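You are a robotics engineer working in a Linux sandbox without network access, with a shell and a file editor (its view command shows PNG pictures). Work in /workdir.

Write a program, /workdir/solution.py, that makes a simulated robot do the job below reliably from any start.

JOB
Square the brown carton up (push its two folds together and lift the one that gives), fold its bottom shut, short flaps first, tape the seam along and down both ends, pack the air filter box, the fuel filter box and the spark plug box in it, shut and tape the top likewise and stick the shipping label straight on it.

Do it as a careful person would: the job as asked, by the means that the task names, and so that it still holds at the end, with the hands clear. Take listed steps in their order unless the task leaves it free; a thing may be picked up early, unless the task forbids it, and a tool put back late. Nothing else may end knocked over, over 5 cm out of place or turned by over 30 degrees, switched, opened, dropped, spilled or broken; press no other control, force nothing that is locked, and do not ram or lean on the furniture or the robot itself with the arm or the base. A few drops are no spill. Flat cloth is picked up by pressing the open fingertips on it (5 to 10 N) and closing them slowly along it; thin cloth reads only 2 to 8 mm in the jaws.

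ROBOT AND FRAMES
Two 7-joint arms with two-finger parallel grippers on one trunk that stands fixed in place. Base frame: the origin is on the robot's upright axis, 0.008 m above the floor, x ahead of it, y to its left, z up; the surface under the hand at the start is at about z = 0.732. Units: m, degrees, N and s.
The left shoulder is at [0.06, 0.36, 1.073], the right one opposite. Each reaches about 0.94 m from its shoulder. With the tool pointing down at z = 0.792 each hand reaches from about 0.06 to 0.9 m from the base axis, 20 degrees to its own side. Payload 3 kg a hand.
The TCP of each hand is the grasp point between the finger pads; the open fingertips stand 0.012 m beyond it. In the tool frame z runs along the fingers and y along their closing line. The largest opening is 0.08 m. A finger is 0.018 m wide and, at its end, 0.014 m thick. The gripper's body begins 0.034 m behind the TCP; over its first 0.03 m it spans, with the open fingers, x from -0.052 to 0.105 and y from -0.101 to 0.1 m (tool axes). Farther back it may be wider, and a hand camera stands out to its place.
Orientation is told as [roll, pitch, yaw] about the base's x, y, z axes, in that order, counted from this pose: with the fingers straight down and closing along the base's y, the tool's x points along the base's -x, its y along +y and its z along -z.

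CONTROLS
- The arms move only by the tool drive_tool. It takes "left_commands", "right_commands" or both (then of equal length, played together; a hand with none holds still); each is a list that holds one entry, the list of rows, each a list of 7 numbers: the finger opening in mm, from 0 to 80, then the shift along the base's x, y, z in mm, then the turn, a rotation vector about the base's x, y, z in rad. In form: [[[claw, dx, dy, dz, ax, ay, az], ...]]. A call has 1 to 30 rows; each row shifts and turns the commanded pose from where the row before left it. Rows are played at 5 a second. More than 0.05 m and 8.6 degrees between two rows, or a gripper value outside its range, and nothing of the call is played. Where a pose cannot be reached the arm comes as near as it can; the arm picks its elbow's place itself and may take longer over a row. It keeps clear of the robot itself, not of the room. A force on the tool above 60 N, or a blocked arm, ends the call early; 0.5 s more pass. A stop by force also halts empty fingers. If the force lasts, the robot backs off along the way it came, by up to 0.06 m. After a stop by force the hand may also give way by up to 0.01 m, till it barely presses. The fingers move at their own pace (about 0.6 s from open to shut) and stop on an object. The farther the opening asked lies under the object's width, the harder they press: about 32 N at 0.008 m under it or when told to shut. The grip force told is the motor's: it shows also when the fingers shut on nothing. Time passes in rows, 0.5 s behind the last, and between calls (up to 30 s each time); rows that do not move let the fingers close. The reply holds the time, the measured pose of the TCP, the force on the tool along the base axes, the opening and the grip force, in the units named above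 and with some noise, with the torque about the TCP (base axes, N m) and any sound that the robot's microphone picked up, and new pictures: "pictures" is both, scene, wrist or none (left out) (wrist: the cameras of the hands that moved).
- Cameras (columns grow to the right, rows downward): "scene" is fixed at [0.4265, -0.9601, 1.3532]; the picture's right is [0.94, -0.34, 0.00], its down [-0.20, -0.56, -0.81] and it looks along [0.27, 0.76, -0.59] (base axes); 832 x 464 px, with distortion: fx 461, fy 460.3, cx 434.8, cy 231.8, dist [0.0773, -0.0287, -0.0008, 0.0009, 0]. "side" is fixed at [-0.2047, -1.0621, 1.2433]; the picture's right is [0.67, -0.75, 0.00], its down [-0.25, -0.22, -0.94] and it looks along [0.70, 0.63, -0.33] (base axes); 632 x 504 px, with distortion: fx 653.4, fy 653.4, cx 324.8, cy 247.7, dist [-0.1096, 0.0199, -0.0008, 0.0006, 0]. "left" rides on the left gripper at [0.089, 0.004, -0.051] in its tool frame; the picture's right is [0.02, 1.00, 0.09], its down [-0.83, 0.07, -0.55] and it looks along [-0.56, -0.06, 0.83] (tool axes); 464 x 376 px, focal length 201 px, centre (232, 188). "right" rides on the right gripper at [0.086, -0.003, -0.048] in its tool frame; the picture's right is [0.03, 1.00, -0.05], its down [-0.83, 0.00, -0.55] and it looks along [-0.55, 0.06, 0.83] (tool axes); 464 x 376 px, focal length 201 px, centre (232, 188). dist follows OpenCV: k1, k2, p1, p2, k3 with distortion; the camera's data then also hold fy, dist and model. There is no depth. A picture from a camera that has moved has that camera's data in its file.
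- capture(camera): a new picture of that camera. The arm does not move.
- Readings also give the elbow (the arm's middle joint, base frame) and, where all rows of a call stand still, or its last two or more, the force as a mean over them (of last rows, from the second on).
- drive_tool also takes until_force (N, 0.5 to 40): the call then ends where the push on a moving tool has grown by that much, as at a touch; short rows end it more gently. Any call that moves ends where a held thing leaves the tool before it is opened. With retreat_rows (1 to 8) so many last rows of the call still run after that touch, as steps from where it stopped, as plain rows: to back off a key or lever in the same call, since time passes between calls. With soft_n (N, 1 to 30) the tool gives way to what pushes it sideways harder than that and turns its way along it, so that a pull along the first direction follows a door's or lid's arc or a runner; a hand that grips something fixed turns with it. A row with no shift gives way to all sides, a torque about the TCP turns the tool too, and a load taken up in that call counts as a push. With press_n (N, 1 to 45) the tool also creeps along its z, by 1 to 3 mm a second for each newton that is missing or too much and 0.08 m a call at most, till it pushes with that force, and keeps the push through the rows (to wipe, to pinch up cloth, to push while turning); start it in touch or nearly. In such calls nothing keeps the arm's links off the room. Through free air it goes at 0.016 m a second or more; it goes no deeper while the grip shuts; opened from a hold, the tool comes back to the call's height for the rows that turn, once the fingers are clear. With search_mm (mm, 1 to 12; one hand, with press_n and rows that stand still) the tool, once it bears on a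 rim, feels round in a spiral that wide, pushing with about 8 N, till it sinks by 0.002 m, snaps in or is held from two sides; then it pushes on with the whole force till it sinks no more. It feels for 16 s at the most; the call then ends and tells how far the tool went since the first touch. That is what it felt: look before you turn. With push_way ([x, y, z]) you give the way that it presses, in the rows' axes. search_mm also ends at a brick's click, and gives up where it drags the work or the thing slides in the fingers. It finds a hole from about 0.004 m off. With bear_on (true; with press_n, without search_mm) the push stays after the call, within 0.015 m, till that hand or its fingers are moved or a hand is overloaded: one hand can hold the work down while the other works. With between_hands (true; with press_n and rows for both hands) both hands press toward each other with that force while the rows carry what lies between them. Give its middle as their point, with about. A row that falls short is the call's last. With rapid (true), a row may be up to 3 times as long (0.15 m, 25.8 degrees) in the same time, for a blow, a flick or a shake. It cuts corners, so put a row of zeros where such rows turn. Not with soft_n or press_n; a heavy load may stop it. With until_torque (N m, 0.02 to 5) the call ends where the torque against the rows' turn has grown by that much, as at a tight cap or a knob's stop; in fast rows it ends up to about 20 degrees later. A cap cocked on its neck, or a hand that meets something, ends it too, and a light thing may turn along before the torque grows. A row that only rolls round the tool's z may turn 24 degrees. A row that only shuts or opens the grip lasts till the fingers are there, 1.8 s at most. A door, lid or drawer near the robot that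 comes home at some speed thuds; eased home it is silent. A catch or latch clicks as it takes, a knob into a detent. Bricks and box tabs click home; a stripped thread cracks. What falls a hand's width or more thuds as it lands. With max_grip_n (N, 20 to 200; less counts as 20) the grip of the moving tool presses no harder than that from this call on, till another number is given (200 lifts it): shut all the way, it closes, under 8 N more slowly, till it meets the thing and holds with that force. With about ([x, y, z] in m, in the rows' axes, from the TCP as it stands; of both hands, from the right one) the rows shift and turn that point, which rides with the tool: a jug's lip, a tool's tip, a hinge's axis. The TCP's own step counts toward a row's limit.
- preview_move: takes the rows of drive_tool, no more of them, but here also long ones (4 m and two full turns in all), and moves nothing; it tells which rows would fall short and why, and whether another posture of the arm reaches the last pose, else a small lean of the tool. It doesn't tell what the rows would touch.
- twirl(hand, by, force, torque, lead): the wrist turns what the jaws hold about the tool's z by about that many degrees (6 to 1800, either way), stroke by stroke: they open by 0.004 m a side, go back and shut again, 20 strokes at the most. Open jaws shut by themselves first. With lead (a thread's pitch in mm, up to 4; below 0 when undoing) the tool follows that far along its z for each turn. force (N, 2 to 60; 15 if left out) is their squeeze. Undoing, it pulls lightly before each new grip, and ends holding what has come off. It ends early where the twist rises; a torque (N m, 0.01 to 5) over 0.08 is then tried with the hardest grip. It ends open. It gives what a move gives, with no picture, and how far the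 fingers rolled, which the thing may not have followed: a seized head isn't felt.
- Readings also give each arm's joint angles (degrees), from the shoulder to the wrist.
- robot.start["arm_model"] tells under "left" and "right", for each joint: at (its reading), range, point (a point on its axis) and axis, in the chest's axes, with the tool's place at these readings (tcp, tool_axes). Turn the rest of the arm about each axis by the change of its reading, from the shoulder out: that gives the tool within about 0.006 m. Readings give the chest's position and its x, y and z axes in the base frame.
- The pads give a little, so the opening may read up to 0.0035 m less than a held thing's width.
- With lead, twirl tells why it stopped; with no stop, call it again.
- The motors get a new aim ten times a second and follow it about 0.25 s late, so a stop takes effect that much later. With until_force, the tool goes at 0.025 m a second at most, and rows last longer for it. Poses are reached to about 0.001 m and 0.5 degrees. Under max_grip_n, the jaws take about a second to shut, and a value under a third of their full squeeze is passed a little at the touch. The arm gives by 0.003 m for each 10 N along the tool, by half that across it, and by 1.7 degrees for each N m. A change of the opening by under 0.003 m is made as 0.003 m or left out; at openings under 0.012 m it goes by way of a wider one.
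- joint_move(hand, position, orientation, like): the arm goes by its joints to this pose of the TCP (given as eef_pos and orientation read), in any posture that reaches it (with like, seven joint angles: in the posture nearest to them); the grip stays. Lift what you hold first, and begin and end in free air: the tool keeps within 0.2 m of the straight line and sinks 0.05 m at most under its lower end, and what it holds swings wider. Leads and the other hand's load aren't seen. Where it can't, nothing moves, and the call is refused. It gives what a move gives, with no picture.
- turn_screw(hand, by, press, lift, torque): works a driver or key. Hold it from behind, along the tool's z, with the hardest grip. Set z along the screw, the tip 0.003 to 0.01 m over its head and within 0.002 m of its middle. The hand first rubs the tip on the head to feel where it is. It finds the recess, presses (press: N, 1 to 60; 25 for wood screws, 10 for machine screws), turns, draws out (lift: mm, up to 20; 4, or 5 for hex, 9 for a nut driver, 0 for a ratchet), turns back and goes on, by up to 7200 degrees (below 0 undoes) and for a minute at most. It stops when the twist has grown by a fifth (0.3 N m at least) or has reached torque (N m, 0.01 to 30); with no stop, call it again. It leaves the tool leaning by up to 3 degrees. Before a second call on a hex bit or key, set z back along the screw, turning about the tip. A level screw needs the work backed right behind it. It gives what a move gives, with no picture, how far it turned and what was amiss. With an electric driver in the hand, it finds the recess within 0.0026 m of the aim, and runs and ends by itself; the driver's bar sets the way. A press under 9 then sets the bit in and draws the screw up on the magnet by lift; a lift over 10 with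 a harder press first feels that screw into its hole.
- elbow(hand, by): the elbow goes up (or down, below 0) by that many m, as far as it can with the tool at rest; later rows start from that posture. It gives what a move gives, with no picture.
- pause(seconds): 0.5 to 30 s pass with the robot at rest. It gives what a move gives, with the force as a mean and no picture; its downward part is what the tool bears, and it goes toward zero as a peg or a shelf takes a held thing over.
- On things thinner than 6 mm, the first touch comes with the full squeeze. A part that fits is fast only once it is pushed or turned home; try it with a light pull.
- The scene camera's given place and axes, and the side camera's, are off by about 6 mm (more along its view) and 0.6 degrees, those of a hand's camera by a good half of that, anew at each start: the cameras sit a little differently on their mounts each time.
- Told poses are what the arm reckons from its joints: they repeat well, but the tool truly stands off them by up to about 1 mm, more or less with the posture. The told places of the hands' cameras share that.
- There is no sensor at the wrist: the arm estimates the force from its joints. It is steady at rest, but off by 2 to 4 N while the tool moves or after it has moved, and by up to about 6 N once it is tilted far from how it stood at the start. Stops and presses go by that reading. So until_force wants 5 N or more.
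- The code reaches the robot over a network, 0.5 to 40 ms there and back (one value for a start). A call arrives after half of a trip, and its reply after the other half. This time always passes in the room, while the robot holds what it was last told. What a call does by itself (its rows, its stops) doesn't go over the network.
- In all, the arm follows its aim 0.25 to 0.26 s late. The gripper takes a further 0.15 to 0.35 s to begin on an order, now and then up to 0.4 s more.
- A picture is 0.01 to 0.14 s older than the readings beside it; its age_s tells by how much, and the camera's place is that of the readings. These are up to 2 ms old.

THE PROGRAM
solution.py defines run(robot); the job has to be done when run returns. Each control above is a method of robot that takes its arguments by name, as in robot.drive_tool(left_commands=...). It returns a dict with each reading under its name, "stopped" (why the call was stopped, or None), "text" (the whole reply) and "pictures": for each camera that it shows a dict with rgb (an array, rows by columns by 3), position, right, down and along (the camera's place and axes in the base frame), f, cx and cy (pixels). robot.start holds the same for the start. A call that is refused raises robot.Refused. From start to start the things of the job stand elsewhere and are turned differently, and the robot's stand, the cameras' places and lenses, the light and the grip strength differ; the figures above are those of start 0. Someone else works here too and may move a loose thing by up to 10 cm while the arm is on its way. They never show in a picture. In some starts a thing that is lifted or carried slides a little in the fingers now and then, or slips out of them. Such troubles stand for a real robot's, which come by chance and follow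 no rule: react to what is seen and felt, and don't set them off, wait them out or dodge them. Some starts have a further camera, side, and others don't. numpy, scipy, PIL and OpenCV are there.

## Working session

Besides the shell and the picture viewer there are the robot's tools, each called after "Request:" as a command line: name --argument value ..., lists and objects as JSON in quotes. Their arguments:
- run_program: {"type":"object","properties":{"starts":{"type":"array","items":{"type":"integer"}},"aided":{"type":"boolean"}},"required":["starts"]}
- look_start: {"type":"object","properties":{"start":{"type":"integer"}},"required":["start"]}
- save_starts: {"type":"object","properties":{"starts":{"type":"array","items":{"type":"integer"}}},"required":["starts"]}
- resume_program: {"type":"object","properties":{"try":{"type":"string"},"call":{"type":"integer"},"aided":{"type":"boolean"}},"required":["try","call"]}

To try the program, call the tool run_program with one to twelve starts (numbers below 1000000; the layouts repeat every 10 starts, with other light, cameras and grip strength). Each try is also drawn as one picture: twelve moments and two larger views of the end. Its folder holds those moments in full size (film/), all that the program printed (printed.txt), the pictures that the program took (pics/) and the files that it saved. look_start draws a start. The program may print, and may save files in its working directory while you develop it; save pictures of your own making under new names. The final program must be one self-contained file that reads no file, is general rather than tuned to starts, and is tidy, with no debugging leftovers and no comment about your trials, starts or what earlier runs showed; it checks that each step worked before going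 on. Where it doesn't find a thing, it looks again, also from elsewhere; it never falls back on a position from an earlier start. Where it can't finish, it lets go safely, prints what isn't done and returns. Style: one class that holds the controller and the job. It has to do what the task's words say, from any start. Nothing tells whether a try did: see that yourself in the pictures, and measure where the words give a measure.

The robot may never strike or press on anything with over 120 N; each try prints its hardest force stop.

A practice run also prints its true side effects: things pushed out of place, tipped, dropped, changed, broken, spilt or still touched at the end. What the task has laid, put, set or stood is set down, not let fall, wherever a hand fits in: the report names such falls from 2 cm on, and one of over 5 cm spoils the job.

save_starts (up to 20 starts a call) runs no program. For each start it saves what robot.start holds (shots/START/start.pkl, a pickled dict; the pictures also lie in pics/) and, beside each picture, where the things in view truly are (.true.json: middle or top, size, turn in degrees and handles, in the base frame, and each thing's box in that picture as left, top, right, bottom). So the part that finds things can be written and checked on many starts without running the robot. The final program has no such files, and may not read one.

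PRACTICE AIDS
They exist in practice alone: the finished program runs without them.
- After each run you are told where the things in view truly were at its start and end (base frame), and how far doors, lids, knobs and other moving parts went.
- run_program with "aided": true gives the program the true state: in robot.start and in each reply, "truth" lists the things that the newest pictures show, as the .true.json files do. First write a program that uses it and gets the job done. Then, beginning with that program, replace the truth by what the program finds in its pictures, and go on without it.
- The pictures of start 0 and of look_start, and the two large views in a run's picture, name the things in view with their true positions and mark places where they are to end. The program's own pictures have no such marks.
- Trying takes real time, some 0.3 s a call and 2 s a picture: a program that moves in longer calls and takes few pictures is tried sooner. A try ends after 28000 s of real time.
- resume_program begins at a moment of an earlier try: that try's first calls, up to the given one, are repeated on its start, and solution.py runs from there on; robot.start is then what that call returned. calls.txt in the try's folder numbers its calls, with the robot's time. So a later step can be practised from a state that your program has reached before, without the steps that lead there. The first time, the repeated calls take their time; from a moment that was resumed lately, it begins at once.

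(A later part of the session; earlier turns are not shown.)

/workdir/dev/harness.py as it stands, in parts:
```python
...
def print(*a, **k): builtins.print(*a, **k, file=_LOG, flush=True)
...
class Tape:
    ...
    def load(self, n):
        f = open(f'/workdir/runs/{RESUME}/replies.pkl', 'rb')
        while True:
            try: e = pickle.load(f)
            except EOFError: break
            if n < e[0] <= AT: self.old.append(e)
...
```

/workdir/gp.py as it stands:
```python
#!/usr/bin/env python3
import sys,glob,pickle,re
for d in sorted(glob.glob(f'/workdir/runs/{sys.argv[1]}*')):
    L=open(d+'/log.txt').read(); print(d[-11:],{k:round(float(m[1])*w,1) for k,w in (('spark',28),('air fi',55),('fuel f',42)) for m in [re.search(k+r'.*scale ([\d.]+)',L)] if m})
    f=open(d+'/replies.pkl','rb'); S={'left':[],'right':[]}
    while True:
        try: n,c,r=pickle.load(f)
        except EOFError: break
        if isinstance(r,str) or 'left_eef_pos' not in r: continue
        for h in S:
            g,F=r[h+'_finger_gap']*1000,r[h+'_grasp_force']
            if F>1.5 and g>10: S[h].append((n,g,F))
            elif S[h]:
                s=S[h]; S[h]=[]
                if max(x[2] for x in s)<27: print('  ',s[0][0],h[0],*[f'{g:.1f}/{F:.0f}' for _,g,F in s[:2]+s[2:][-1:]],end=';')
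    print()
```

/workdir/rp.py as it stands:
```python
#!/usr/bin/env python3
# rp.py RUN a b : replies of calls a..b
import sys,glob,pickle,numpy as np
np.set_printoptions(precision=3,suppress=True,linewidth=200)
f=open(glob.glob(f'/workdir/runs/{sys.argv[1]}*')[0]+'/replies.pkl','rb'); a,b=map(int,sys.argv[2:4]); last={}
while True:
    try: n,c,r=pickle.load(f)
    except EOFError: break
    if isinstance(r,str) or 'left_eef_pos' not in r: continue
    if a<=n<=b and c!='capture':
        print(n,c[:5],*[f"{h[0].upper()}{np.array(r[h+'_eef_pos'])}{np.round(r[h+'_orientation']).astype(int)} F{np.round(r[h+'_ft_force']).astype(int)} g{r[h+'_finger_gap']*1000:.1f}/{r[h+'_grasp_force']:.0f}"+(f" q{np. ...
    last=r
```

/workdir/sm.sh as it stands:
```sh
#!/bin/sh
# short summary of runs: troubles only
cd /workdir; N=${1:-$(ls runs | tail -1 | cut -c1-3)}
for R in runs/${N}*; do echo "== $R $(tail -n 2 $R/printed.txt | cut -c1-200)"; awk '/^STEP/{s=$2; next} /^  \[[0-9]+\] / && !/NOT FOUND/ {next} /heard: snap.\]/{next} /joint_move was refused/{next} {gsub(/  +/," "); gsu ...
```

```bash
cd /workdir && cat > solution.py <<'EOF'
def run(robot):
    out = open('log.txt', 'w')
    def ask(*ws, hold=1):
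        r = robot.drive_tool(right_commands=[[[w, 0, 0, 0, 0, 0, 0] for w in ws + ws[-1:] * hold]], max_grip_n=20)
        print(f"{ws[-1]:.1f}>{r['right_finger_gap']*1000:.1f}/{r['right_grasp_force']:.1f} t{r['t']:.1f}", *[l for l in r['text'].splitlines() if 'heard' in l], end=' | ', file=out, flush=True)
    for w in (46, 43, 40): ask(w)
    for w in (39.7, 39.4, 39.2, 39.0, 38.8, 38.6, 38.4, 38.2, 38.0, 37.5, 37): ask(w + 3.6, w)
    r = robot.pause(seconds=10); print('pause', r['right_finger_gap'], r['right_grasp_force'], file=out)
    for w in (39, 38.5, 38, 37.5, 36, 35, 34, 33, 32, 31): ask(w + 3.6, w)
EOF
```

```text
(no output)
```

Request:
resume_program --try "064_start20" --call 126

```text
start 20: the program ran to its end; ended at 273 s after 25 calls; force stops 0; side effects: fuel filter box broken; fuel filter box is still touched; picture: runs/065_start20/film.png
truly, at the start (base frame, m): brown carton middle [0.66, -0.335, 0.734], turned -97.0 degrees; air filter box middle [0.63, -0.12, 0.751], turned -107.0 degrees; brown carton inside top [0.615, -0.33, 0.81], turned -97.0 degrees; fuel filter box middle [0.738, -0.162, 0.751], turned 170.0 degrees; spark plug box middle [0.693, 0.0, 0.745], turned 77.0 degrees; shipping label middle [0.796, -0.023, 0.807], turned -119.0 degrees; brown carton back bottom flap middle [0.553, -0.473, 0.743], turned to 0.0 degrees (shut 90.0, open 0.0); brown carton right bottom flap middle [0.552, -0.508, 0.736], turned to -0.0 degrees (shut 90.0, open 0.0); brown carton front bottom flap middle [0.571, -0.324, 0.734], turned to 0.0 degrees (shut 90.0, open 0.0); brown carton back wall middle [0.641, -0.484, 0.743], turned to 178.0 degrees (shut 90.0, open 0.0); brown carton left bottom flap middle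 [0.58, -0.29, 0.74], turned to 0.0 degrees (shut 90.0, open 0.0); brown carton right wall middle [0.636, -0.519, 0.736], turned to 2.0 degrees (shut 90.0, open 0.0); label feeder middle [0.819, -0.035, 0.769], turned -119.0 degrees; brown carton left wall middle [0.664, -0.301, 0.74], turned to 2.0 degrees (shut 90.0, open 0.0); brown carton back top flap middle [0.729, -0.495, 0.743], turned to 0.0 degrees (shut 90.0, open 0.0); brown carton right top flap middle [0.72, -0.53, 0.736], turned to -0.0 degrees (shut 90.0, open 0.0)
truly, at the end (base frame, m): brown carton middle [0.66, -0.335, 0.734], turned -97.0 degrees; air filter box middle [0.786, 0.142, 0.745], turned -109.0 degrees; brown carton inside top [0.615, -0.33, 0.81], turned -97.0 degrees; fuel filter box middle [0.739, -0.159, 0.753], turned 169.0 degrees; spark plug box middle [0.693, 0.0, 0.745], turned 77.0 degrees; shipping label middle [0.796, -0.023, 0.807], turned -119.0 degrees; label feeder middle [0.819, -0.035, 0.769], turned -119.0 degrees; brown carton left top flap middle [0.748, -0.311, 0.74], turned to 0.0 degrees (shut 90.0, open 0.0); brown carton left wall middle [0.664, -0.301, 0.74], turned to 2.0 degrees (shut 90.0, open 0.0); brown carton front top flap middle [0.748, -0.347, 0.734], turned to 0.0 degrees (shut 90.0, open 0.0); brown carton left bottom flap middle [0.58, -0.29, 0.74], turned to 0.0 degrees (shut 90.0, open 0.0); brown carton front bottom flap middle [0.571, -0.324, 0.734], turned to 0.0 degrees (shut 90.0, open 0.0); leaflet middle [0.941, -0.433, 0.865], turned -91.0 degrees; brown carton back top flap middle [0.729, -0.495, 0.743], turned to 0.0 degrees (shut 90.0, open 0.0); brown carton back wall middle [0.641, -0.484, 0.743], turned to 178.0 degrees (shut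 90.0, open 0.0); brown carton right top flap middle [0.72, -0.53, 0.736], turned to -0.0 degrees (shut 90.0, open 0.0)
truly, parts that move: brown carton back bottom flap turns from 90 (shut) to 0 (open) degrees: 0 at the start, 0 to 0 on the way, 0 at the end; brown carton right bottom flap turns from 90 (shut) to 0 (open) degrees: -0 at the start, -0 to -0 on the way, -0 at the end; brown carton front bottom flap turns from 90 (shut) to 0 (open) degrees: 0 at the start, 0 to 0 on the way, 0 at the end; brown carton back wall turns from 90 (shut) to 0 (open) degrees: 178 at the start, 178 to 178 on the way, 178 at the end; brown carton left bottom flap turns from 90 (shut) to 0 (open) degrees: 0 at the start, 0 to 0 on the way, 0 at the end; brown carton right wall turns from 90 (shut) to 0 (open) degrees: 2 at the start, 2 to 2 on the way, 2 at the end; brown carton left wall turns from 90 (shut) to 0 (open) degrees: 2 at the start, 2 to 2 on the way, 2 at the end; brown carton back top flap turns from 90 (shut) to 0 (open) degrees: 0 at the start, 0 to 0 on the way, 0 at the end
```

```bash
cd /workdir && cat runs/065*/log.txt
```

```text
46.0>47.3/0.2 t223.6 | 43.0>42.5/0.0 t225.4 heard: crack | 40.0>39.4/0.5 t226.8 | 39.7>39.4/0.1 t228.4 | 39.4>39.4/0.2 t230.1 | 39.2>39.4/0.0 t231.7 | 39.0>38.8/0.5 t233.3 | 38.8>38.8/0.3 t234.9 | 38.6>38.4/0.7 t236.5 | 38.4>38.4/0.7 t238.1 | 38.2>38.4/0.6 t239.8 | 38.0>38.4/0.7 t241.4 | 37.5>37.7/1.4 t243.0 | 37.0>37.1/1.1 t244.8 | pause 0.0371 1.2
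39.0>39.1/0.1 t256.6 | 38.5>38.1/0.6 t258.2 | 38.0>38.4/0.0 t260.1 | 37.5>37.7/0.5 t261.7 | 36.0>35.7/0.3 t263.2 | 35.0>35.4/0.1 t264.8 | 34.0>34.3/0.0 t267.6 | 33.0>33.7/0.7 t269.3 | 32.0>32.6/0.7 t270.9 | 31.0>30.6/0.1 t272.6 | 
```

```bash
cd /workdir && cat > solution.py <<'EOF'
def run(robot):
    out = open('log.txt', 'w')
    def ask(*ws, hold=1, dz=0, dx=0, dy=0):
        r = robot.drive_tool(left_commands=[[[w, dx, dy, dz, 0, 0, 0] for w in ws + ws[-1:] * hold]], max_grip_n=20)
        print(f"{ws[-1]:.1f}>{r['left_finger_gap']*1000:.1f}/{r['left_grasp_force']:.1f}", *[l for l in r['text'].splitlines() if 'heard' in l], r['stopped'] or '', end=' | ', file=out, flush=True)
    def look():
        r = robot.capture(camera='left'); print([(t['centre'], t['tilt']) for t in r['truth'] if t['name'][:3] == 'air'], r['left_ft_force'], file=out, flush=True)
    ask(73, hold=0, dx=-5.5, dy=1.8)
    for w in (58, 54): ask(w)
    for w in (53, 52.5, 52, 51.6, 51.2, 50.8, 50.4, 50): ask(w + 3.6, w + 3.6, w)
    ask(50, dz=5, hold=4); look()
    r = robot.pause(seconds=30); print('pause', r['left_finger_gap'], r['left_grasp_force'], file=out); look()
    ask(50, dz=-5, hold=4)
    for w in (51.2, 50.8, 50.4, 50, 49.5, 49, 48.5, 48): ask(w + 3.6, w + 3.6, w)
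    ask(48, dz=5, hold=4); look()
    r = robot.pause(seconds=30); print('pause', r['left_finger_gap'], r['left_grasp_force'], file=out); look()
    ask(48, dz=-5, hold=4)
    for w in (51, 50, 49, 48.5, 48): ask(w + 3.6, w + 3.6, w)
    ask(70)
EOF
```

```text
(no output)
```

Request:
resume_program --try "064_start20" --call 30 --aided true

```text
start 20: the program crashed; ended at 78 s after 13 calls; force stops 0; side effects: none; picture: runs/066_start20/film.png
truly, at the start (base frame, m): brown carton middle [0.66, -0.335, 0.734], turned -97.0 degrees; air filter box middle [0.63, -0.12, 0.751], turned -107.0 degrees; brown carton inside top [0.615, -0.33, 0.81], turned -97.0 degrees; fuel filter box middle [0.738, -0.162, 0.751], turned 170.0 degrees; spark plug box middle [0.693, 0.0, 0.745], turned 77.0 degrees; shipping label middle [0.796, -0.023, 0.807], turned -119.0 degrees; brown carton back bottom flap middle [0.553, -0.473, 0.743], turned to 0.0 degrees (shut 90.0, open 0.0); brown carton right bottom flap middle [0.552, -0.508, 0.736], turned to -0.0 degrees (shut 90.0, open 0.0); brown carton front bottom flap middle [0.571, -0.324, 0.734], turned to 0.0 degrees (shut 90.0, open 0.0); brown carton back wall middle [0.641, -0.484, 0.743], turned to 178.0 degrees (shut 90.0, open 0.0); brown carton left bottom flap middle [0.58, -0.29, 0.74], turned to 0.0 degrees (shut 90.0, open 0.0); brown carton right wall middle [0.636, -0.519, 0.736], turned to 2.0 degrees (shut 90.0, open 0.0); label feeder middle [0.819, -0.035, 0.769], turned -119.0 degrees; brown carton left wall middle [0.664, -0.301, 0.74], turned to 2.0 degrees (shut 90.0, open 0.0); brown carton back top flap middle [0.729, -0.495, 0.743], turned to 0.0 degrees (shut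 90.0, open 0.0); brown carton right top flap middle [0.72, -0.53, 0.736], turned to -0.0 degrees (shut 90.0, open 0.0)
truly, at the end (base frame, m): brown carton middle [0.66, -0.335, 0.734], turned -97.0 degrees; air filter box middle [0.628, -0.12, 0.751], turned -108.0 degrees; brown carton inside top [0.615, -0.33, 0.81], turned -97.0 degrees; fuel filter box middle [0.738, -0.162, 0.751], turned 170.0 degrees; spark plug box middle [0.693, 0.0, 0.745], turned 77.0 degrees; shipping label middle [0.796, -0.023, 0.807], turned -119.0 degrees; brown carton left bottom flap middle [0.58, -0.29, 0.74], turned to 0.0 degrees (shut 90.0, open 0.0); brown carton left wall middle [0.664, -0.301, 0.74], turned to 2.0 degrees (shut 90.0, open 0.0); brown carton front bottom flap middle [0.571, -0.324, 0.734], turned to 0.0 degrees (shut 90.0, open 0.0); label feeder middle [0.819, -0.035, 0.769], turned -119.0 degrees; brown carton left top flap middle [0.748, -0.311, 0.74], turned to 0.0 degrees (shut 90.0, open 0.0); brown carton front top flap middle [0.748, -0.347, 0.734], turned to 0.0 degrees (shut 90.0, open 0.0); brown carton back bottom flap middle [0.553, -0.473, 0.743], turned to 0.0 degrees (shut 90.0, open 0.0); brown carton back wall middle [0.641, -0.484, 0.743], turned to 178.0 degrees (shut 90.0, open 0.0); brown carton right bottom flap middle [0.552, -0.508, 0.736], turned to -0.0 degrees (shut 90.0, open 0.0); brown carton right wall middle [0.636, -0.519, 0.736], turned to 2.0 degrees (shut 90.0, open 0.0)
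truly, parts that move: brown carton back bottom flap turns from 90 (shut) to 0 (open) degrees: 0 at the start, 0 to 0 on the way, 0 at the end; brown carton right bottom flap turns from 90 (shut) to 0 (open) degrees: -0 at the start, -0 to -0 on the way, -0 at the end; brown carton front bottom flap turns from 90 (shut) to 0 (open) degrees: 0 at the start, 0 to 0 on the way, 0 at the end; brown carton back wall turns from 90 (shut) to 0 (open) degrees: 178 at the start, 178 to 178 on the way, 178 at the end; brown carton left bottom flap turns from 90 (shut) to 0 (open) degrees: 0 at the start, 0 to 0 on the way, 0 at the end; brown carton right wall turns from 90 (shut) to 0 (open) degrees: 2 at the start, 2 to 2 on the way, 2 at the end; brown carton left wall turns from 90 (shut) to 0 (open) degrees: 2 at the start, 2 to 2 on the way, 2 at the end; brown carton back top flap turns from 90 (shut) to 0 (open) degrees: 0 at the start, 0 to 0 on the way, 0 at the end
Traceback (most recent call last):
  File "solution.py", line 11, in run
    ask(50, dz=5, hold=4); look()
                           ~~~~^^
  File "solution.py", line 7, in look
    r = robot.capture(camera='left'); print([(t['centre'], t['tilt']) for t in r['truth'] if t['name'][:3] == 'air'], r['left_ft_force'], file=out, flush=True)
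                                                                                                                      ~^^^^^^^^^^^^^^^^^
KeyError: 'left_ft_force'
```

```bash
cd /workdir && cat runs/066*/log.txt
```

```text
73.0>73.8/0.0  | 58.0>57.8/0.1  | 54.0>54.1/0.1  | 53.0>53.0/0.4  | 52.5>53.0/0.0  | 52.0>52.0/0.4  | 51.6>52.0/0.2  | 51.2>51.0/0.5  | 50.8>50.3/0.1  | 50.4>50.0/0.0  | 50.0>50.0/0.1  | 50.0>50.0/0.0  | 
```

```bash
cd /workdir && sed -i "s/, r\['left_ft_force'\], file/, file/; s/for w in (53, 52.5, 52, 51.6, 51.2, 50.8, 50.4, 50): ask(w + 3.6, w + 3.6, w)/ask(50)/; s/for w in (51.2, 50.8, 50.4, 50, 49.5, 49, 48.5, 48)/for w in (49.5, 49, 48.5, 48)/; s/    for w in (51, 50, 49, 48.5, 48).*/    for w in (47, 46, 45, 44): ask(w + 3.6, w + 3.6, w); ask(w, dz=5, hold=4); look(); ask(w, dz=-5, hold=4)/; s/    ask(70)/    ask(70); ask(70, dz=20, hold=3); robot.capture(camera='left'); ask(70, dz=-20, hold=3); ask(47); ask(47, dz=5, hold=4); look(); ask(47, dz=-5, hold=4); ask(70)/" solution.py; cat solution.py | tail -12
```

```text
    ask(73, hold=0, dx=-5.5, dy=1.8)
    for w in (58, 54): ask(w)
    ask(50)
    ask(50, dz=5, hold=4); look()
    r = robot.pause(seconds=30); print('pause', r['left_finger_gap'], r['left_grasp_force'], file=out); look()
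    ask(50, dz=-5, hold=4)
    for w in (49.5, 49, 48.5, 48): ask(w + 3.6, w + 3.6, w)
    ask(48, dz=5, hold=4); look()
    r = robot.pause(seconds=30); print('pause', r['left_finger_gap'], r['left_grasp_force'], file=out); look()
    ask(48, dz=-5, hold=4)
    for w in (47, 46, 45, 44): ask(w + 3.6, w + 3.6, w); ask(w, dz=5, hold=4); look(); ask(w, dz=-5, hold=4)
    ask(70); ask(70, dz=20, hold=3); robot.capture(camera='left'); ask(70, dz=-20, hold=3); ask(47); ask(47, dz=5, hold=4); look(); ask(47, dz=-5, hold=4); ask(70)
```

Request:
resume_program --try "064_start20" --call 30 --aided true

```text
start 20: the program ran to its end; ended at 167 s after 43 calls; force stops 0; side effects: air filter box broken; picture: runs/067_start20/film.png
truly, at the start (base frame, m): brown carton middle [0.66, -0.335, 0.734], turned -97.0 degrees; air filter box middle [0.63, -0.12, 0.751], turned -107.0 degrees; brown carton inside top [0.615, -0.33, 0.81], turned -97.0 degrees; fuel filter box middle [0.738, -0.162, 0.751], turned 170.0 degrees; spark plug box middle [0.693, 0.0, 0.745], turned 77.0 degrees; shipping label middle [0.796, -0.023, 0.807], turned -119.0 degrees; brown carton back bottom flap middle [0.553, -0.473, 0.743], turned to 0.0 degrees (shut 90.0, open 0.0); brown carton right bottom flap middle [0.552, -0.508, 0.736], turned to -0.0 degrees (shut 90.0, open 0.0); brown carton front bottom flap middle [0.571, -0.324, 0.734], turned to 0.0 degrees (shut 90.0, open 0.0); brown carton back wall middle [0.641, -0.484, 0.743], turned to 178.0 degrees (shut 90.0, open 0.0); brown carton left bottom flap middle [0.58, -0.29, 0.74], turned to 0.0 degrees (shut 90.0, open 0.0); brown carton right wall middle [0.636, -0.519, 0.736], turned to 2.0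 degrees (shut 90.0, open 0.0); label feeder middle [0.819, -0.035, 0.769], turned -119.0 degrees; brown carton left wall middle [0.664, -0.301, 0.74], turned to 2.0 degrees (shut 90.0, open 0.0); brown carton back top flap middle [0.729, -0.495, 0.743], turned to 0.0 degrees (shut 90.0, open 0.0); brown carton right top flap middle [0.72, -0.53, 0.736], turned to -0.0 degrees (shut 90.0, open 0.0)
truly, at the end (base frame, m): brown carton middle [0.66, -0.335, 0.734], turned -97.0 degrees; air filter box middle [0.628, -0.12, 0.751], turned -108.0 degrees; brown carton inside top [0.615, -0.33, 0.81], turned -97.0 degrees; fuel filter box middle [0.738, -0.162, 0.751], turned 170.0 degrees; spark plug box middle [0.693, 0.0, 0.745], turned 77.0 degrees; shipping label middle [0.796, -0.023, 0.807], turned -119.0 degrees; brown carton left bottom flap middle [0.58, -0.29, 0.74], turned to 0.0 degrees (shut 90.0, open 0.0); brown carton left wall middle [0.664, -0.301, 0.74], turned to 2.0 degrees (shut 90.0, open 0.0); brown carton front bottom flap middle [0.571, -0.324, 0.734], turned to 0.0 degrees (shut 90.0, open 0.0); label feeder middle [0.819, -0.035, 0.769], turned -119.0 degrees; brown carton left top flap middle [0.748, -0.311, 0.74], turned to 0.0 degrees (shut 90.0, open 0.0); brown carton front top flap middle [0.748, -0.347, 0.734], turned to 0.0 degrees (shut 90.0, open 0.0); brown carton back bottom flap middle [0.553, -0.473, 0.743], turned to 0.0 degrees (shut 90.0, open 0.0); brown carton back wall middle [0.641, -0.484, 0.743], turned to 178.0 degrees (shut 90.0, open 0.0); brown carton right bottom flap middle [0.552, -0.508, 0.736], turned to -0.0 degrees (shut 90.0, open 0.0); brown carton right wall middle [0.636, -0.519, 0.736], turned to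 2.0 degrees (shut 90.0, open 0.0)
truly, parts that move: brown carton back bottom flap turns from 90 (shut) to 0 (open) degrees: 0 at the start, 0 to 0 on the way, 0 at the end; brown carton right bottom flap turns from 90 (shut) to 0 (open) degrees: -0 at the start, -0 to -0 on the way, -0 at the end; brown carton front bottom flap turns from 90 (shut) to 0 (open) degrees: 0 at the start, 0 to 0 on the way, 0 at the end; brown carton back wall turns from 90 (shut) to 0 (open) degrees: 178 at the start, 178 to 178 on the way, 178 at the end; brown carton left bottom flap turns from 90 (shut) to 0 (open) degrees: 0 at the start, 0 to 0 on the way, 0 at the end; brown carton right wall turns from 90 (shut) to 0 (open) degrees: 2 at the start, 2 to 2 on the way, 2 at the end; brown carton left wall turns from 90 (shut) to 0 (open) degrees: 2 at the start, 2 to 2 on the way, 2 at the end; brown carton back top flap turns from 90 (shut) to 0 (open) degrees: 0 at the start, 0 to 0 on the way, 0 at the end
```

```bash
cd /workdir && cat runs/067*/log.txt
```

```text
73.0>73.8/0.0  | 58.0>57.8/0.1  | 54.0>54.1/0.1  | 50.0>50.7/2.9  | 50.0>50.7/2.7  | [([0.628, -0.12, 0.776], 0)]
pause 0.0507 2.8
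[([0.628, -0.12, 0.776], 0)]
50.0>50.7/2.2  | 49.5>42.8/10.7 heard: crack stopped in row 4 (left hand): the held thing left the tool; the commanded pose is now the measured one | 49.0>48.6/0.0  | 48.5>48.6/0.0  | 48.0>47.6/0.2  | 48.0>47.6/0.1  | [([0.628, -0.12, 0.751], 0)]
pause 0.0476 0.1
[([0.628, -0.12, 0.751], 0)]
48.0>47.6/0.0  | 47.0>46.6/0.2  | 47.0>46.6/0.1  | [([0.628, -0.12, 0.751], 0)]
47.0>46.6/0.1  | 46.0>45.6/0.1  | 46.0>45.6/0.1  | [([0.628, -0.12, 0.751], 0)]
46.0>45.6/0.1  | 45.0>44.5/0.1  | 45.0>44.5/0.0  | [([0.628, -0.12, 0.751], 0)]
45.0>44.5/0.0  | 44.0>43.9/1.0  | 44.0>43.9/1.0  | [([0.627, -0.12, 0.775], 0)]
44.0>43.9/1.2  | 70.0>69.7/0.1  | 70.0>69.7/0.0  | 70.0>69.7/0.1  | 47.0>46.9/0.1  | 47.0>46.9/0.0  | [([0.628, -0.12, 0.751], 0)]
47.0>46.9/0.1  | 70.0>69.7/0.1  | 
```

```bash
cd /workdir; cat > solution.py <<'EOF'
import numpy as np
def run(robot):
    out = open('log.txt', 'w')
    def ask(w, hold=1, **k):
        r = robot.drive_tool(right_commands=[[[float(w), 0, 0, 0, 0, 0, 0]] * (1 + hold)], **k)
        return r['right_finger_gap'] * 1000, r['right_grasp_force']
    print(ask(0, 2, max_grip_n=20), file=out)
    for limit in (20, 200):
      ask(70, max_grip_n=limit)
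      for back in (4, 12):
        print('\nfree', limit, back, file=out, end=': ')
        for w in np.arange(58, 60, 0.17):
            ask(w + back); print(f'{ask(w)[0] - w:.1f}', end=' ', file=out)
        print('\nbox', file=out, end=': ')
        for w in np.arange(51.6, 48.5, -0.2):
            ask(w + back + 2); g, f = ask(w); print(f'{w:.1f}>{g:.1f}/{f:.1f}', end=' ', file=out, flush=True)
    print('\nsame', file=out, end=': ')
    for i in range(12):
        ask(64); print(f'{ask(58)[0]:.1f}', end=' ', file=out)
    print('\nsmall', file=out, end=': ')
    ask(70)
    for w in np.arange(69.7, 62, -0.3): print(f'{w:.1f}>{ask(w)[0]:.1f}', end=' ', file=out)
    ask(70)
EOF
```

```text
(no output)
```

Request:
resume_program --try "064_start21" --call 56

```text
start 21: the program ran to its end; ended at 477 s after 279 calls; force stops 0; side effects: none; picture: runs/068_start21/film.png
truly, at the start (base frame, m): brown carton middle [0.755, -0.373, 0.745], turned -107.0 degrees; air filter box middle [0.618, -0.2, 0.762], turned 130.0 degrees; brown carton inside top [0.712, -0.359, 0.822], turned -107.0 degrees; fuel filter box middle [0.798, -0.079, 0.762], turned -23.0 degrees; spark plug box middle [0.736, -0.163, 0.757], turned -96.0 degrees; shipping label middle [0.918, -0.122, 0.819], turned -97.0 degrees; brown carton back bottom flap middle [0.626, -0.489, 0.754], turned to 0.0 degrees (shut 90.0, open 0.0); brown carton right bottom flap middle [0.619, -0.524, 0.748], turned to -0.0 degrees (shut 90.0, open 0.0); brown carton back wall middle [0.71, -0.516, 0.754], turned to 178.0 degrees (shut 90.0, open 0.0); brown carton right wall middle [0.7, -0.55, 0.748], turned to 2.0 degrees (shut 90.0, open 0.0); brown carton front bottom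 flap middle [0.67, -0.346, 0.745], turned to 0.0 degrees (shut 90.0, open 0.0); brown carton left bottom flap middle [0.684, -0.314, 0.752], turned to 0.0 degrees (shut 90.0, open 0.0); red tape gun middle [0.675, -0.723, 0.773], turned 14.0 degrees; brown carton left wall middle [0.766, -0.339, 0.752], turned to 2.0 degrees (shut 90.0, open 0.0); brown carton back top flap middle [0.795, -0.542, 0.754], turned to 0.0 degrees (shut 90.0, open 0.0); brown carton front top flap middle [0.84, -0.399, 0.745], turned to 0.0 degrees (shut 90.0, open 0.0)
truly, at the end (base frame, m): brown carton middle [0.755, -0.373, 0.745], turned -107.0 degrees; air filter box middle [0.615, -0.201, 0.762], turned 130.0 degrees; brown carton inside top [0.712, -0.359, 0.822], turned -107.0 degrees; fuel filter box middle [0.853, 0.072, 0.762], turned -23.0 degrees; spark plug box middle [0.728, 0.119, 0.757], turned -157.0 degrees; shipping label middle [0.918, -0.122, 0.819], turned -97.0 degrees; brown carton left bottom flap middle [0.684, -0.314, 0.752], turned to 0.0 degrees (shut 90.0, open 0.0); brown carton front bottom flap middle [0.67, -0.346, 0.745], turned to 0.0 degrees (shut 90.0, open 0.0); brown carton left wall middle [0.766, -0.339, 0.752], turned to 2.0 degrees (shut 90.0, open 0.0); brown carton left top flap middle [0.847, -0.365, 0.752], turned to 0.0 degrees (shut 90.0, open 0.0); brown carton back bottom flap middle [0.626, -0.489, 0.754], turned to 0.0 degrees (shut 90.0, open 0.0); brown carton front top flap middle [0.84, -0.399, 0.745], turned to 0.0 degrees (shut 90.0, open 0.0); brown carton right bottom flap middle [0.619, -0.524, 0.748], turned to -0.0 degrees (shut 90.0, open 0.0); brown carton back wall middle [0.71, -0.516, 0.754], turned to 178.0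 degrees (shut 90.0, open 0.0); label feeder middle [0.944, -0.126, 0.781], turned -97.0 degrees; brown carton right wall middle [0.7, -0.55, 0.748], turned to 2.0 degrees (shut 90.0, open 0.0)
truly, parts that move: brown carton back bottom flap turns from 90 (shut) to 0 (open) degrees: 0 at the start, 0 to 0 on the way, 0 at the end; brown carton right bottom flap turns from 90 (shut) to 0 (open) degrees: -0 at the start, -0 to -0 on the way, -0 at the end; brown carton back wall turns from 90 (shut) to 0 (open) degrees: 178 at the start, 178 to 178 on the way, 178 at the end; brown carton right wall turns from 90 (shut) to 0 (open) degrees: 2 at the start, 2 to 2 on the way, 2 at the end; brown carton front bottom flap turns from 90 (shut) to 0 (open) degrees: 0 at the start, 0 to 0 on the way, 0 at the end; brown carton left bottom flap turns from 90 (shut) to 0 (open) degrees: 0 at the start, 0 to 0 on the way, 0 at the end; brown carton left wall turns from 90 (shut) to 0 (open) degrees: 2 at the start, 2 to 2 on the way, 2 at the end; brown carton back top flap turns from 90 (shut) to 0 (open) degrees: 0 at the start, 0 to 0 on the way, 0 at the end
```

```bash
cd /workdir && cat runs/068*/log.txt
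```

```text
(50.3, 16.4)

free 20 4: -0.3 -0.5 1.4 -0.4 1.4 1.2 1.1 0.9 -0.1 -0.2 1.5 1.3 
box: 51.6>51.1/0.7 51.4>51.1/0.1 51.2>51.1/0.1 51.0>51.1/0.0 50.8>51.1/0.1 50.6>50.7/2.9 50.4>50.3/14.0 50.2>48.8/49.1 50.0>49.9/1.2 49.8>49.9/0.1 49.6>49.9/0.0 49.4>49.9/4.5 49.2>49.9/5.5 49.0>48.8/0.1 48.8>49.1/2.6 48.6>49.1/5.1 
free 20 12: 0.1 -0.1 -0.2 -0.4 0.6 0.4 0.3 0.1 -0.1 -0.2 -0.4 -0.6 
box: 51.6>50.7/0.0 51.4>50.7/0.1 51.2>52.6/0.1 51.0>51.1/0.0 50.8>50.3/0.2 50.6>52.3/0.0 50.4>49.5/0.4 50.2>49.5/0.0 50.0>51.5/0.0 49.8>49.1/3.6 49.6>49.5/0.1 49.4>49.1/3.3 49.2>49.1/4.4 49.0>49.1/5.6 48.8>49.1/6.2 48.6>50.3/0.1 
free 200 4: 0.1 -0.1 -0.2 -0.4 0.6 0.4 0.3 0.1 -0.1 -0.2 0.4 0.2 
box: 51.6>51.1/0.0 51.4>51.1/0.0 51.2>51.1/0.1 51.0>51.1/0.1 50.8>51.1/0.0 50.6>50.3/0.0 50.4>50.3/0.1 50.2>50.3/0.0 50.0>50.3/0.0 49.8>50.3/0.2 49.6>49.5/1.6 49.4>49.5/0.6 49.2>49.5/0.2 49.0>48.0/50.8 48.8>48.8/14.6 48.6>48.0/52.6 
free 200 12: -0.3 -0.5 0.6 0.4 0.2 0.0 -0.1 -0.3 0.3 0.2 -0.0 -0.2 
box: 51.6>51.9/0.1 51.4>51.9/0.0 51.2>50.7/0.0 51.0>50.7/0.1 50.8>50.7/0.0 50.6>50.7/0.1 50.4>50.7/0.0 50.2>49.9/0.0 50.0>49.9/0.1 49.8>49.9/0.1 49.6>49.9/0.0 49.4>49.9/0.1 49.2>49.1/1.0 49.0>49.1/0.2 48.8>49.1/0.1 48.6>48.8/4.5 
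same: 57.7 57.7 57.7 57.7 57.7 57.7 57.7 57.7 57.7 57.7 57.7 57.7 
small: 69.7>69.8 69.4>69.8 69.1>69.8 68.8>69.8 68.5>69.8 68.2>69.8 67.9>69.8 67.6>67.1 67.3>67.1 67.0>67.1 66.7>67.1 66.4>67.1 66.1>67.1 65.8>67.1 65.5>67.1 65.2>67.1 64.9>67.1 64.6>64.0 64.3>64.0 64.0>64.0 63.7>64.0 63.4>64.0 63.1>64.0 62.8>64.0 62.5>64.0 62.2>64.0 
```

```bash
cd /workdir && python3 - <<'EOF'
import glob,pickle
for d in sorted(glob.glob('/workdir/runs/064*')):
    f=open(d+'/replies.pkl','rb'); m=[]
    while True:
        try: n,c,r=pickle.load(f)
        except EOFError: break
        if isinstance(r,dict) and r.get('right_grasp_force',0)>25: m.append(r['right_grasp_force'])
    print(d[-11:],m[:6])
EOF
sed -n '30,32p;43,49p' runs/064_start20/calls.txt; cat > solution.py <<'EOF'
import numpy as np
def run(robot):
    out = open('log.txt', 'w')
    def show(r): print(f"{r['right_finger_gap'] * 1000:.1f}/{r['right_grasp_force']:.0f}", *[l for l in r['text'].splitlines() if 'heard' in l], end=' ', file=out, flush=True)
    def ask(w, hold=1, **k): show(robot.drive_tool(right_commands=[[[float(w), 0, 0, 0, 0, 0, 0]] * (1 + hold)], **k))
    for limit in (20, 24, 28, 33, 40, 50, 200):
        print('\n', limit, file=out, end=': ')
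        ask(0, 2, max_grip_n=limit)
        for i in range(4): show(robot.pause(seconds=1.5))
        ask(65)
EOF
```

```text
064_start20 [33.4, 34.0, 33.8, 34.1, 33.4]
064_start21 []
064_start23 [65.6, 65.7, 66.2, 66.3, 66.0, 66.4]
064_start25 [40.3, 39.9, 40.0, 40.5, 40.6, 40.0]
30 60.4 s drive_tool
31 62.6 s drive_tool
32 64.1 s drive_tool
43 81.1 s drive_tool
44 83.1 s drive_tool
45 84.2 s drive_tool
46 85.4 s drive_tool
47 89.8 s drive_tool
48 91.0 s drive_tool
49 93.1 s drive_tool
```

Request:
resume_program --try "064_start21" --call 56

```text
start 21: the program ran to its end; ended at 196 s after 42 calls; force stops 0; side effects: none; picture: runs/069_start21/film.png
truly, at the start (base frame, m): brown carton middle [0.755, -0.373, 0.745], turned -107.0 degrees; air filter box middle [0.618, -0.2, 0.762], turned 130.0 degrees; brown carton inside top [0.712, -0.359, 0.822], turned -107.0 degrees; fuel filter box middle [0.798, -0.079, 0.762], turned -23.0 degrees; spark plug box middle [0.736, -0.163, 0.757], turned -96.0 degrees; shipping label middle [0.918, -0.122, 0.819], turned -97.0 degrees; brown carton back bottom flap middle [0.626, -0.489, 0.754], turned to 0.0 degrees (shut 90.0, open 0.0); brown carton right bottom flap middle [0.619, -0.524, 0.748], turned to -0.0 degrees (shut 90.0, open 0.0); brown carton back wall middle [0.71, -0.516, 0.754], turned to 178.0 degrees (shut 90.0, open 0.0); brown carton right wall middle [0.7, -0.55, 0.748], turned to 2.0 degrees (shut 90.0, open 0.0); brown carton front bottom flap middle [0.67, -0.346, 0.745], turned to 0.0 degrees (shut 90.0, open 0.0); brown carton left bottom flap middle [0.684, -0.314, 0.752], turned to 0.0 degrees (shut 90.0, open 0.0); red tape gun middle [0.675, -0.723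, 0.773], turned 14.0 degrees; brown carton left wall middle [0.766, -0.339, 0.752], turned to 2.0 degrees (shut 90.0, open 0.0); brown carton back top flap middle [0.795, -0.542, 0.754], turned to 0.0 degrees (shut 90.0, open 0.0); brown carton front top flap middle [0.84, -0.399, 0.745], turned to 0.0 degrees (shut 90.0, open 0.0)
truly, at the end (base frame, m): brown carton middle [0.755, -0.373, 0.745], turned -107.0 degrees; air filter box middle [0.614, -0.2, 0.762], turned 130.0 degrees; brown carton inside top [0.712, -0.359, 0.822], turned -107.0 degrees; fuel filter box middle [0.853, 0.072, 0.762], turned -23.0 degrees; spark plug box middle [0.728, 0.119, 0.757], turned -157.0 degrees; shipping label middle [0.918, -0.122, 0.819], turned -97.0 degrees; brown carton left bottom flap middle [0.684, -0.314, 0.752], turned to 0.0 degrees (shut 90.0, open 0.0); brown carton front bottom flap middle [0.67, -0.346, 0.745], turned to 0.0 degrees (shut 90.0, open 0.0); brown carton left wall middle [0.766, -0.339, 0.752], turned to 2.0 degrees (shut 90.0, open 0.0); brown carton left top flap middle [0.847, -0.365, 0.752], turned to 0.0 degrees (shut 90.0, open 0.0); brown carton back bottom flap middle [0.626, -0.489, 0.754], turned to 0.0 degrees (shut 90.0, open 0.0); brown carton front top flap middle [0.84, -0.399, 0.745], turned to 0.0 degrees (shut 90.0, open 0.0); brown carton right bottom flap middle [0.619, -0.524, 0.748], turned to -0.0 degrees (shut 90.0, open 0.0); brown carton back wall middle [0.71, -0.516, 0.754], turned to 178.0 degrees (shut 90.0, open 0.0); label feeder middle [0.944, -0.126, 0.781], turned -97.0 degrees; brown carton right wall middle [0.7, -0.55, 0.748], turned to 2.0 degrees (shut 90.0, open 0.0)
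truly, parts that move: brown carton back bottom flap turns from 90 (shut) to 0 (open) degrees: 0 at the start, 0 to 0 on the way, 0 at the end; brown carton right bottom flap turns from 90 (shut) to 0 (open) degrees: -0 at the start, -0 to -0 on the way, -0 at the end; brown carton back wall turns from 90 (shut) to 0 (open) degrees: 178 at the start, 178 to 178 on the way, 178 at the end; brown carton right wall turns from 90 (shut) to 0 (open) degrees: 2 at the start, 2 to 2 on the way, 2 at the end; brown carton front bottom flap turns from 90 (shut) to 0 (open) degrees: 0 at the start, 0 to 0 on the way, 0 at the end; brown carton left bottom flap turns from 90 (shut) to 0 (open) degrees: 0 at the start, 0 to 0 on the way, 0 at the end; brown carton left wall turns from 90 (shut) to 0 (open) degrees: 2 at the start, 2 to 2 on the way, 2 at the end; brown carton back top flap turns from 90 (shut) to 0 (open) degrees: 0 at the start, 0 to 0 on the way, 0 at the end
```

```bash
cd /workdir && cat runs/069*/log.txt
```

```text
 20: 50.3/16 50.3/16 50.3/17 50.3/17 50.3/17 65.5/0 
 24: 50.3/22 50.3/22 50.3/23 50.3/22 50.3/23 65.1/0 
 28: 49.9/29 49.9/29 49.9/29 49.9/28 49.9/28 65.1/0 
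 33: 49.9/29 49.9/29 49.9/28 49.9/29 49.9/29 65.1/0 
 40: 49.9/35 49.9/35 49.9/35 49.9/36 49.9/35 64.7/0 
 50: 49.5/46 49.5/46 49.5/46 49.5/46 49.5/46 64.7/0 
 200: 46.8/56 46.8/57 46.8/57 46.8/57 46.8/56 64.7/0 
```

```bash
cd /workdir && cat > solution.py <<'EOF'
import numpy as np
def run(robot):
    out = open('log.txt', 'w')
    def show(r): print(f"{r['left_finger_gap'] * 1000:.1f}/{r['left_grasp_force']:.0f}", *[l for l in r['text'].splitlines() if 'heard' in l], end=' ', file=out, flush=True)
    def ask(w, hold=1, dz=0, **k): return robot.drive_tool(left_commands=[[[float(w), 0, 0, dz, 0, 0, 0]] * (1 + hold)], **k)
    for p, yaw in (([0.693, 0.0, 0.752], -103), ([0.63, -0.12, 0.763], -107)):
        robot.joint_move(hand='left', position=[p[0], p[1], p[2] + 0.09], orientation=[0, 0, yaw]); ask(80, 2, -30)
        for limit in (20, 24, 30, 200):
            print('\n', limit, file=out, end=': ')
            show(ask(0, 2, max_grip_n=limit))
            for i in range(2): show(robot.pause(seconds=1.5))
            ask(80)
        ask(80, 2, 30)
EOF
```

```text
(no output)
```

Request:
run_program --starts '[20,30,40]' --aided true

```text
start 20: the program ran to its end; ended at 76 s after 38 calls; force stops 1, the hardest at 96 N; side effects: air filter box broken; picture: runs/070_start20/film.png
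truly, at the start (base frame, m): brown carton middle [0.66, -0.335, 0.734], turned -97.0 degrees; air filter box middle [0.63, -0.12, 0.751], turned -107.0 degrees; brown carton inside top [0.615, -0.33, 0.81], turned -97.0 degrees; fuel filter box middle [0.738, -0.162, 0.751], turned 170.0 degrees; spark plug box middle [0.693, 0.0, 0.745], turned 77.0 degrees; shipping label middle [0.796, -0.023, 0.807], turned -119.0 degrees; brown carton back bottom flap middle [0.553, -0.473, 0.743], turned to 0.0 degrees (shut 90.0, open 0.0); brown carton right bottom flap middle [0.552, -0.508, 0.736], turned to -0.0 degrees (shut 90.0, open 0.0); brown carton front bottom flap middle [0.571, -0.324, 0.734], turned to 0.0 degrees (shut 90.0, open 0.0); brown carton back wall middle [0.641, -0.484, 0.743], turned to 178.0 degrees (shut 90.0, open 0.0); brown carton left bottom flap middle [0.58, -0.29, 0.74], turned to 0.0 degrees (shut 90.0, open 0.0); brown carton right wall middle [0.636, -0.519, 0.736], turned to 2.0 degrees (shut 90.0, open 0.0); label feeder middle [0.819, -0.035, 0.769], turned -119.0 degrees; brown carton left wall middle [0.664, -0.301, 0.74], turned to 2.0 degrees (shut 90.0, open 0.0); brown carton back top flap middle [0.729, -0.495, 0.743], turned to 0.0 degrees (shut 90.0, open 0.0); brown carton right top flap middle [0.72, -0.53, 0.736], turned to -0.0 degrees (shut 90.0, open 0.0)
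truly, at the end (base frame, m): brown carton middle [0.66, -0.335, 0.734], turned -97.0 degrees; air filter box middle [0.63, -0.12, 0.751], turned -107.0 degrees; brown carton inside top [0.615, -0.33, 0.81], turned -97.0 degrees; fuel filter box middle [0.738, -0.162, 0.751], turned 170.0 degrees; spark plug box middle [0.693, 0.0, 0.745], turned 77.0 degrees; shipping label middle [0.812, -0.027, 0.807], turned -117.0 degrees; brown carton left bottom flap middle [0.58, -0.29, 0.74], turned to 0.0 degrees (shut 90.0, open 0.0); brown carton left wall middle [0.664, -0.301, 0.74], turned to 2.0 degrees (shut 90.0, open 0.0); label feeder middle [0.822, -0.037, 0.769], turned -118.0 degrees; brown carton front bottom flap middle [0.571, -0.324, 0.734], turned to 0.0 degrees (shut 90.0, open 0.0); brown carton left top flap middle [0.748, -0.311, 0.74], turned to 0.0 degrees (shut 90.0, open 0.0); brown carton front top flap middle [0.748, -0.347, 0.734], turned to 0.0 degrees (shut 90.0, open 0.0); brown carton back bottom flap middle [0.553, -0.473, 0.743], turned to 0.0 degrees (shut 90.0, open 0.0); brown carton right bottom flap middle [0.552, -0.508, 0.736], turned to -0.0 degrees (shut 90.0, open 0.0); brown carton back wall middle [0.641, -0.484, 0.743], turned to 178.0 degrees (shut 90.0, open 0.0); brown carton right wall middle [0.636, -0.519, 0.736], turned to 2.0 degrees (shut 90.0, open 0.0)
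truly, parts that move: brown carton back bottom flap turns from 90 (shut) to 0 (open) degrees: 0 at the start, 0 to 0 on the way, 0 at the end; brown carton right bottom flap turns from 90 (shut) to 0 (open) degrees: -0 at the start, -0 to -0 on the way, -0 at the end; brown carton front bottom flap turns from 90 (shut) to 0 (open) degrees: 0 at the start, 0 to 0 on the way, 0 at the end; brown carton back wall turns from 90 (shut) to 0 (open) degrees: 178 at the start, 178 to 178 on the way, 178 at the end; brown carton left bottom flap turns from 90 (shut) to 0 (open) degrees: 0 at the start, 0 to 0 on the way, 0 at the end; brown carton right wall turns from 90 (shut) to 0 (open) degrees: 2 at the start, 2 to 2 on the way, 2 at the end; brown carton left wall turns from 90 (shut) to 0 (open) degrees: 2 at the start, 2 to 2 on the way, 2 at the end; brown carton back top flap turns from 90 (shut) to 0 (open) degrees: 0 at the start, 0 to 0 on the way, 0 at the end

start 30: the program ran to its end; ended at 77 s after 38 calls; force stops 1, the hardest at 84 N; side effects: air filter box broken; picture: runs/070_start30/film.png
truly, at the start (base frame, m): brown carton middle [0.659, -0.336, 0.734], turned -97.0 degrees; air filter box middle [0.63, -0.121, 0.751], turned -107.0 degrees; brown carton inside top [0.615, -0.33, 0.81], turned -97.0 degrees; fuel filter box middle [0.738, -0.162, 0.751], turned 170.0 degrees; spark plug box middle [0.693, 0.0, 0.745], turned 77.0 degrees; shipping label middle [0.796, -0.023, 0.807], turned -119.0 degrees; label feeder middle [0.819, -0.035, 0.769], turned -119.0 degrees; brown carton back bottom flap middle [0.552, -0.473, 0.743], turned to 0.0 degrees (shut 90.0, open 0.0); brown carton right bottom flap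 middle [0.552, -0.508, 0.736], turned to -0.0 degrees (shut 90.0, open 0.0); brown carton front bottom flap middle [0.571, -0.324, 0.734], turned to 0.0 degrees (shut 90.0, open 0.0); brown carton left bottom flap middle [0.58, -0.29, 0.74], turned to 0.0 degrees (shut 90.0, open 0.0); brown carton back wall middle [0.641, -0.484, 0.743], turned to 178.0 degrees (shut 90.0, open 0.0); brown carton right wall middle [0.636, -0.519, 0.736], turned to 2.0 degrees (shut 90.0, open 0.0); brown carton left wall middle [0.664, -0.301, 0.74], turned to 2.0 degrees (shut 90.0, open 0.0); brown carton left top flap middle [0.748, -0.311, 0.74], turned to 0.0 degrees (shut 90.0, open 0.0); brown carton back top flap middle [0.729, -0.495, 0.743], turned to 0.0 degrees (shut 90.0, open 0.0)
truly, at the end (base frame, m): brown carton middle [0.659, -0.336, 0.734], turned -97.0 degrees; air filter box middle [0.631, -0.121, 0.751], turned -107.0 degrees; brown carton inside top [0.615, -0.33, 0.81], turned -97.0 degrees; fuel filter box middle [0.738, -0.162, 0.751], turned 170.0 degrees; spark plug box middle [0.693, 0.0, 0.745], turned 77.0 degrees; shipping label middle [0.813, -0.027, 0.808], turned -119.0 degrees; brown carton left bottom flap middle [0.58, -0.29, 0.74], turned to 0.0 degrees (shut 90.0, open 0.0); brown carton left wall middle [0.664, -0.301, 0.74], turned to 2.0 degrees (shut 90.0, open 0.0); label feeder middle [0.822, -0.037, 0.769], turned -118.0 degrees; brown carton front bottom flap middle [0.571, -0.324, 0.734], turned to 0.0 degrees (shut 90.0, open 0.0); brown carton left top flap middle [0.748, -0.311, 0.74], turned to 0.0 degrees (shut 90.0, open 0.0); brown carton front top flap middle [0.748, -0.347, 0.734], turned to 0.0 degrees (shut 90.0,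 open 0.0); brown carton back bottom flap middle [0.552, -0.473, 0.743], turned to 0.0 degrees (shut 90.0, open 0.0); brown carton right bottom flap middle [0.552, -0.508, 0.736], turned to -0.0 degrees (shut 90.0, open 0.0); brown carton back wall middle [0.641, -0.484, 0.743], turned to 178.0 degrees (shut 90.0, open 0.0); brown carton right wall middle [0.636, -0.519, 0.736], turned to 2.0 degrees (shut 90.0, open 0.0)
truly, parts that move: brown carton back bottom flap turns from 90 (shut) to 0 (open) degrees: 0 at the start, 0 to 0 on the way, 0 at the end; brown carton right bottom flap turns from 90 (shut) to 0 (open) degrees: -0 at the start, -0 to -0 on the way, -0 at the end; brown carton front bottom flap turns from 90 (shut) to 0 (open) degrees: 0 at the start, 0 to 0 on the way, 0 at the end; brown carton left bottom flap turns from 90 (shut) to 0 (open) degrees: 0 at the start, 0 to 0 on the way, 0 at the end; brown carton back wall turns from 90 (shut) to 0 (open) degrees: 178 at the start, 178 to 178 on the way, 178 at the end; brown carton right wall turns from 90 (shut) to 0 (open) degrees: 2 at the start, 2 to 2 on the way, 2 at the end; brown carton left wall turns from 90 (shut) to 0 (open) degrees: 2 at the start, 2 to 2 on the way, 2 at the end; brown carton left top flap turns from 90 (shut) to 0 (open) degrees: 0 at the start, 0 to 0 on the way, 0 at the end

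start 40: the program ran to its end; ended at 85 s after 38 calls; force stops 1, the hardest at 74 N; side effects: air filter box broken; picture: runs/070_start40/film.png
truly, at the start (base frame, m): brown carton middle [0.66, -0.335, 0.734], turned -97.0 degrees; air filter box middle [0.63, -0.12, 0.751], turned -107.0 degrees; brown carton inside top [0.615, -0.33, 0.81], turned -97.0 degrees; fuel filter box middle [0.738, -0.162, 0.751], turned 170.0 degrees; spark plug box middle [0.693, 0.0, 0.745], turned 77.0 degrees; shipping label middle [0.796, -0.023, 0.807], turned -119.0 degrees; brown carton back bottom flap middle [0.553, -0.473, 0.743], turned to 0.0 degrees (shut 90.0, open 0.0); brown carton front bottom flap middle [0.571, -0.324, 0.734], turned to 0.0 degrees (shut 90.0, open 0.0); brown carton left bottom flap middle [0.58, -0.29, 0.74], turned to 0.0 degrees (shut 90.0, open 0.0); brown carton right bottom flap middle [0.552, -0.508, 0.736], turned to -0.0 degrees (shut 90.0, open 0.0); brown carton back wall middle [0.641, -0.484, 0.743], turned to 178.0 degrees (shut 90.0, open 0.0); brown carton left wall middle [0.664, -0.301, 0.74], turned to 2.0 degrees (shut 90.0, open 0.0); brown carton right wall middle [0.636, -0.519, 0.736], turned to 2.0 degrees (shut 90.0, open 0.0); label feeder middle [0.819, -0.035, 0.769], turned -119.0 degrees; brown carton left top flap middle [0.748, -0.311, 0.74], turned to 0.0 degrees (shut 90.0, open 0.0); brown carton back top flap middle [0.729, -0.495, 0.743], turned to 0.0 degrees (shut 90.0, open 0.0)
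truly, at the end (base frame, m): brown carton middle [0.66, -0.335, 0.734], turned -97.0 degrees; air filter box middle [0.63, -0.121, 0.751], turned -107.0 degrees; brown carton inside top [0.615, -0.33, 0.81], turned -97.0 degrees; fuel filter box middle [0.738, -0.162, 0.751], turned 170.0 degrees; spark plug box middle [0.693, 0.0, 0.745], turned 77.0 degrees; shipping label middle [0.796, -0.023, 0.807], turned -119.0 degrees; brown carton left bottom flap middle [0.58, -0.29, 0.74], turned to 0.0 degrees (shut 90.0, open 0.0); brown carton left wall middle [0.664, -0.301, 0.74], turned to 2.0 degrees (shut 90.0, open 0.0); label feeder middle [0.819, -0.035, 0.769], turned -119.0 degrees; brown carton front bottom flap middle [0.571, -0.324, 0.734], turned to 0.0 degrees (shut 90.0, open 0.0); brown carton left top flap middle [0.748, -0.311, 0.74], turned to 0.0 degrees (shut 90.0, open 0.0); brown carton front top flap middle [0.748, -0.347, 0.734], turned to 0.0 degrees (shut 90.0, open 0.0); brown carton back bottom flap middle [0.553, -0.473, 0.743], turned to 0.0 degrees (shut 90.0, open 0.0); brown carton right bottom flap middle [0.552, -0.508, 0.736], turned to -0.0 degrees (shut 90.0, open 0.0); brown carton back wall middle [0.641, -0.484, 0.743], turned to 178.0 degrees (shut 90.0, open 0.0); brown carton right wall middle [0.636, -0.519, 0.736], turned to 2.0 degrees (shut 90.0, open 0.0)
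truly, parts that move: brown carton back bottom flap turns from 90 (shut) to 0 (open) degrees: 0 at the start, 0 to 0 on the way, 0 at the end; brown carton front bottom flap turns from 90 (shut) to 0 (open) degrees: 0 at the start, 0 to 0 on the way, 0 at the end; brown carton left bottom flap turns from 90 (shut) to 0 (open) degrees: 0 at the start, 0 to 0 on the way, 0 at the end; brown carton right bottom flap turns from 90 (shut) to 0 (open) degrees: -0 at the start, -0 to -0 on the way, -0 at the end; brown carton back wall turns from 90 (shut) to 0 (open) degrees: 178 at the start, 178 to 178 on the way, 178 at the end; brown carton left wall turns from 90 (shut) to 0 (open) degrees: 2 at the start, 2 to 2 on the way, 2 at the end; brown carton right wall turns from 90 (shut) to 0 (open) degrees: 2 at the start, 2 to 2 on the way, 2 at the end; brown carton left top flap turns from 90 (shut) to 0 (open) degrees: 0 at the start, 0 to 0 on the way, 0 at the end
```

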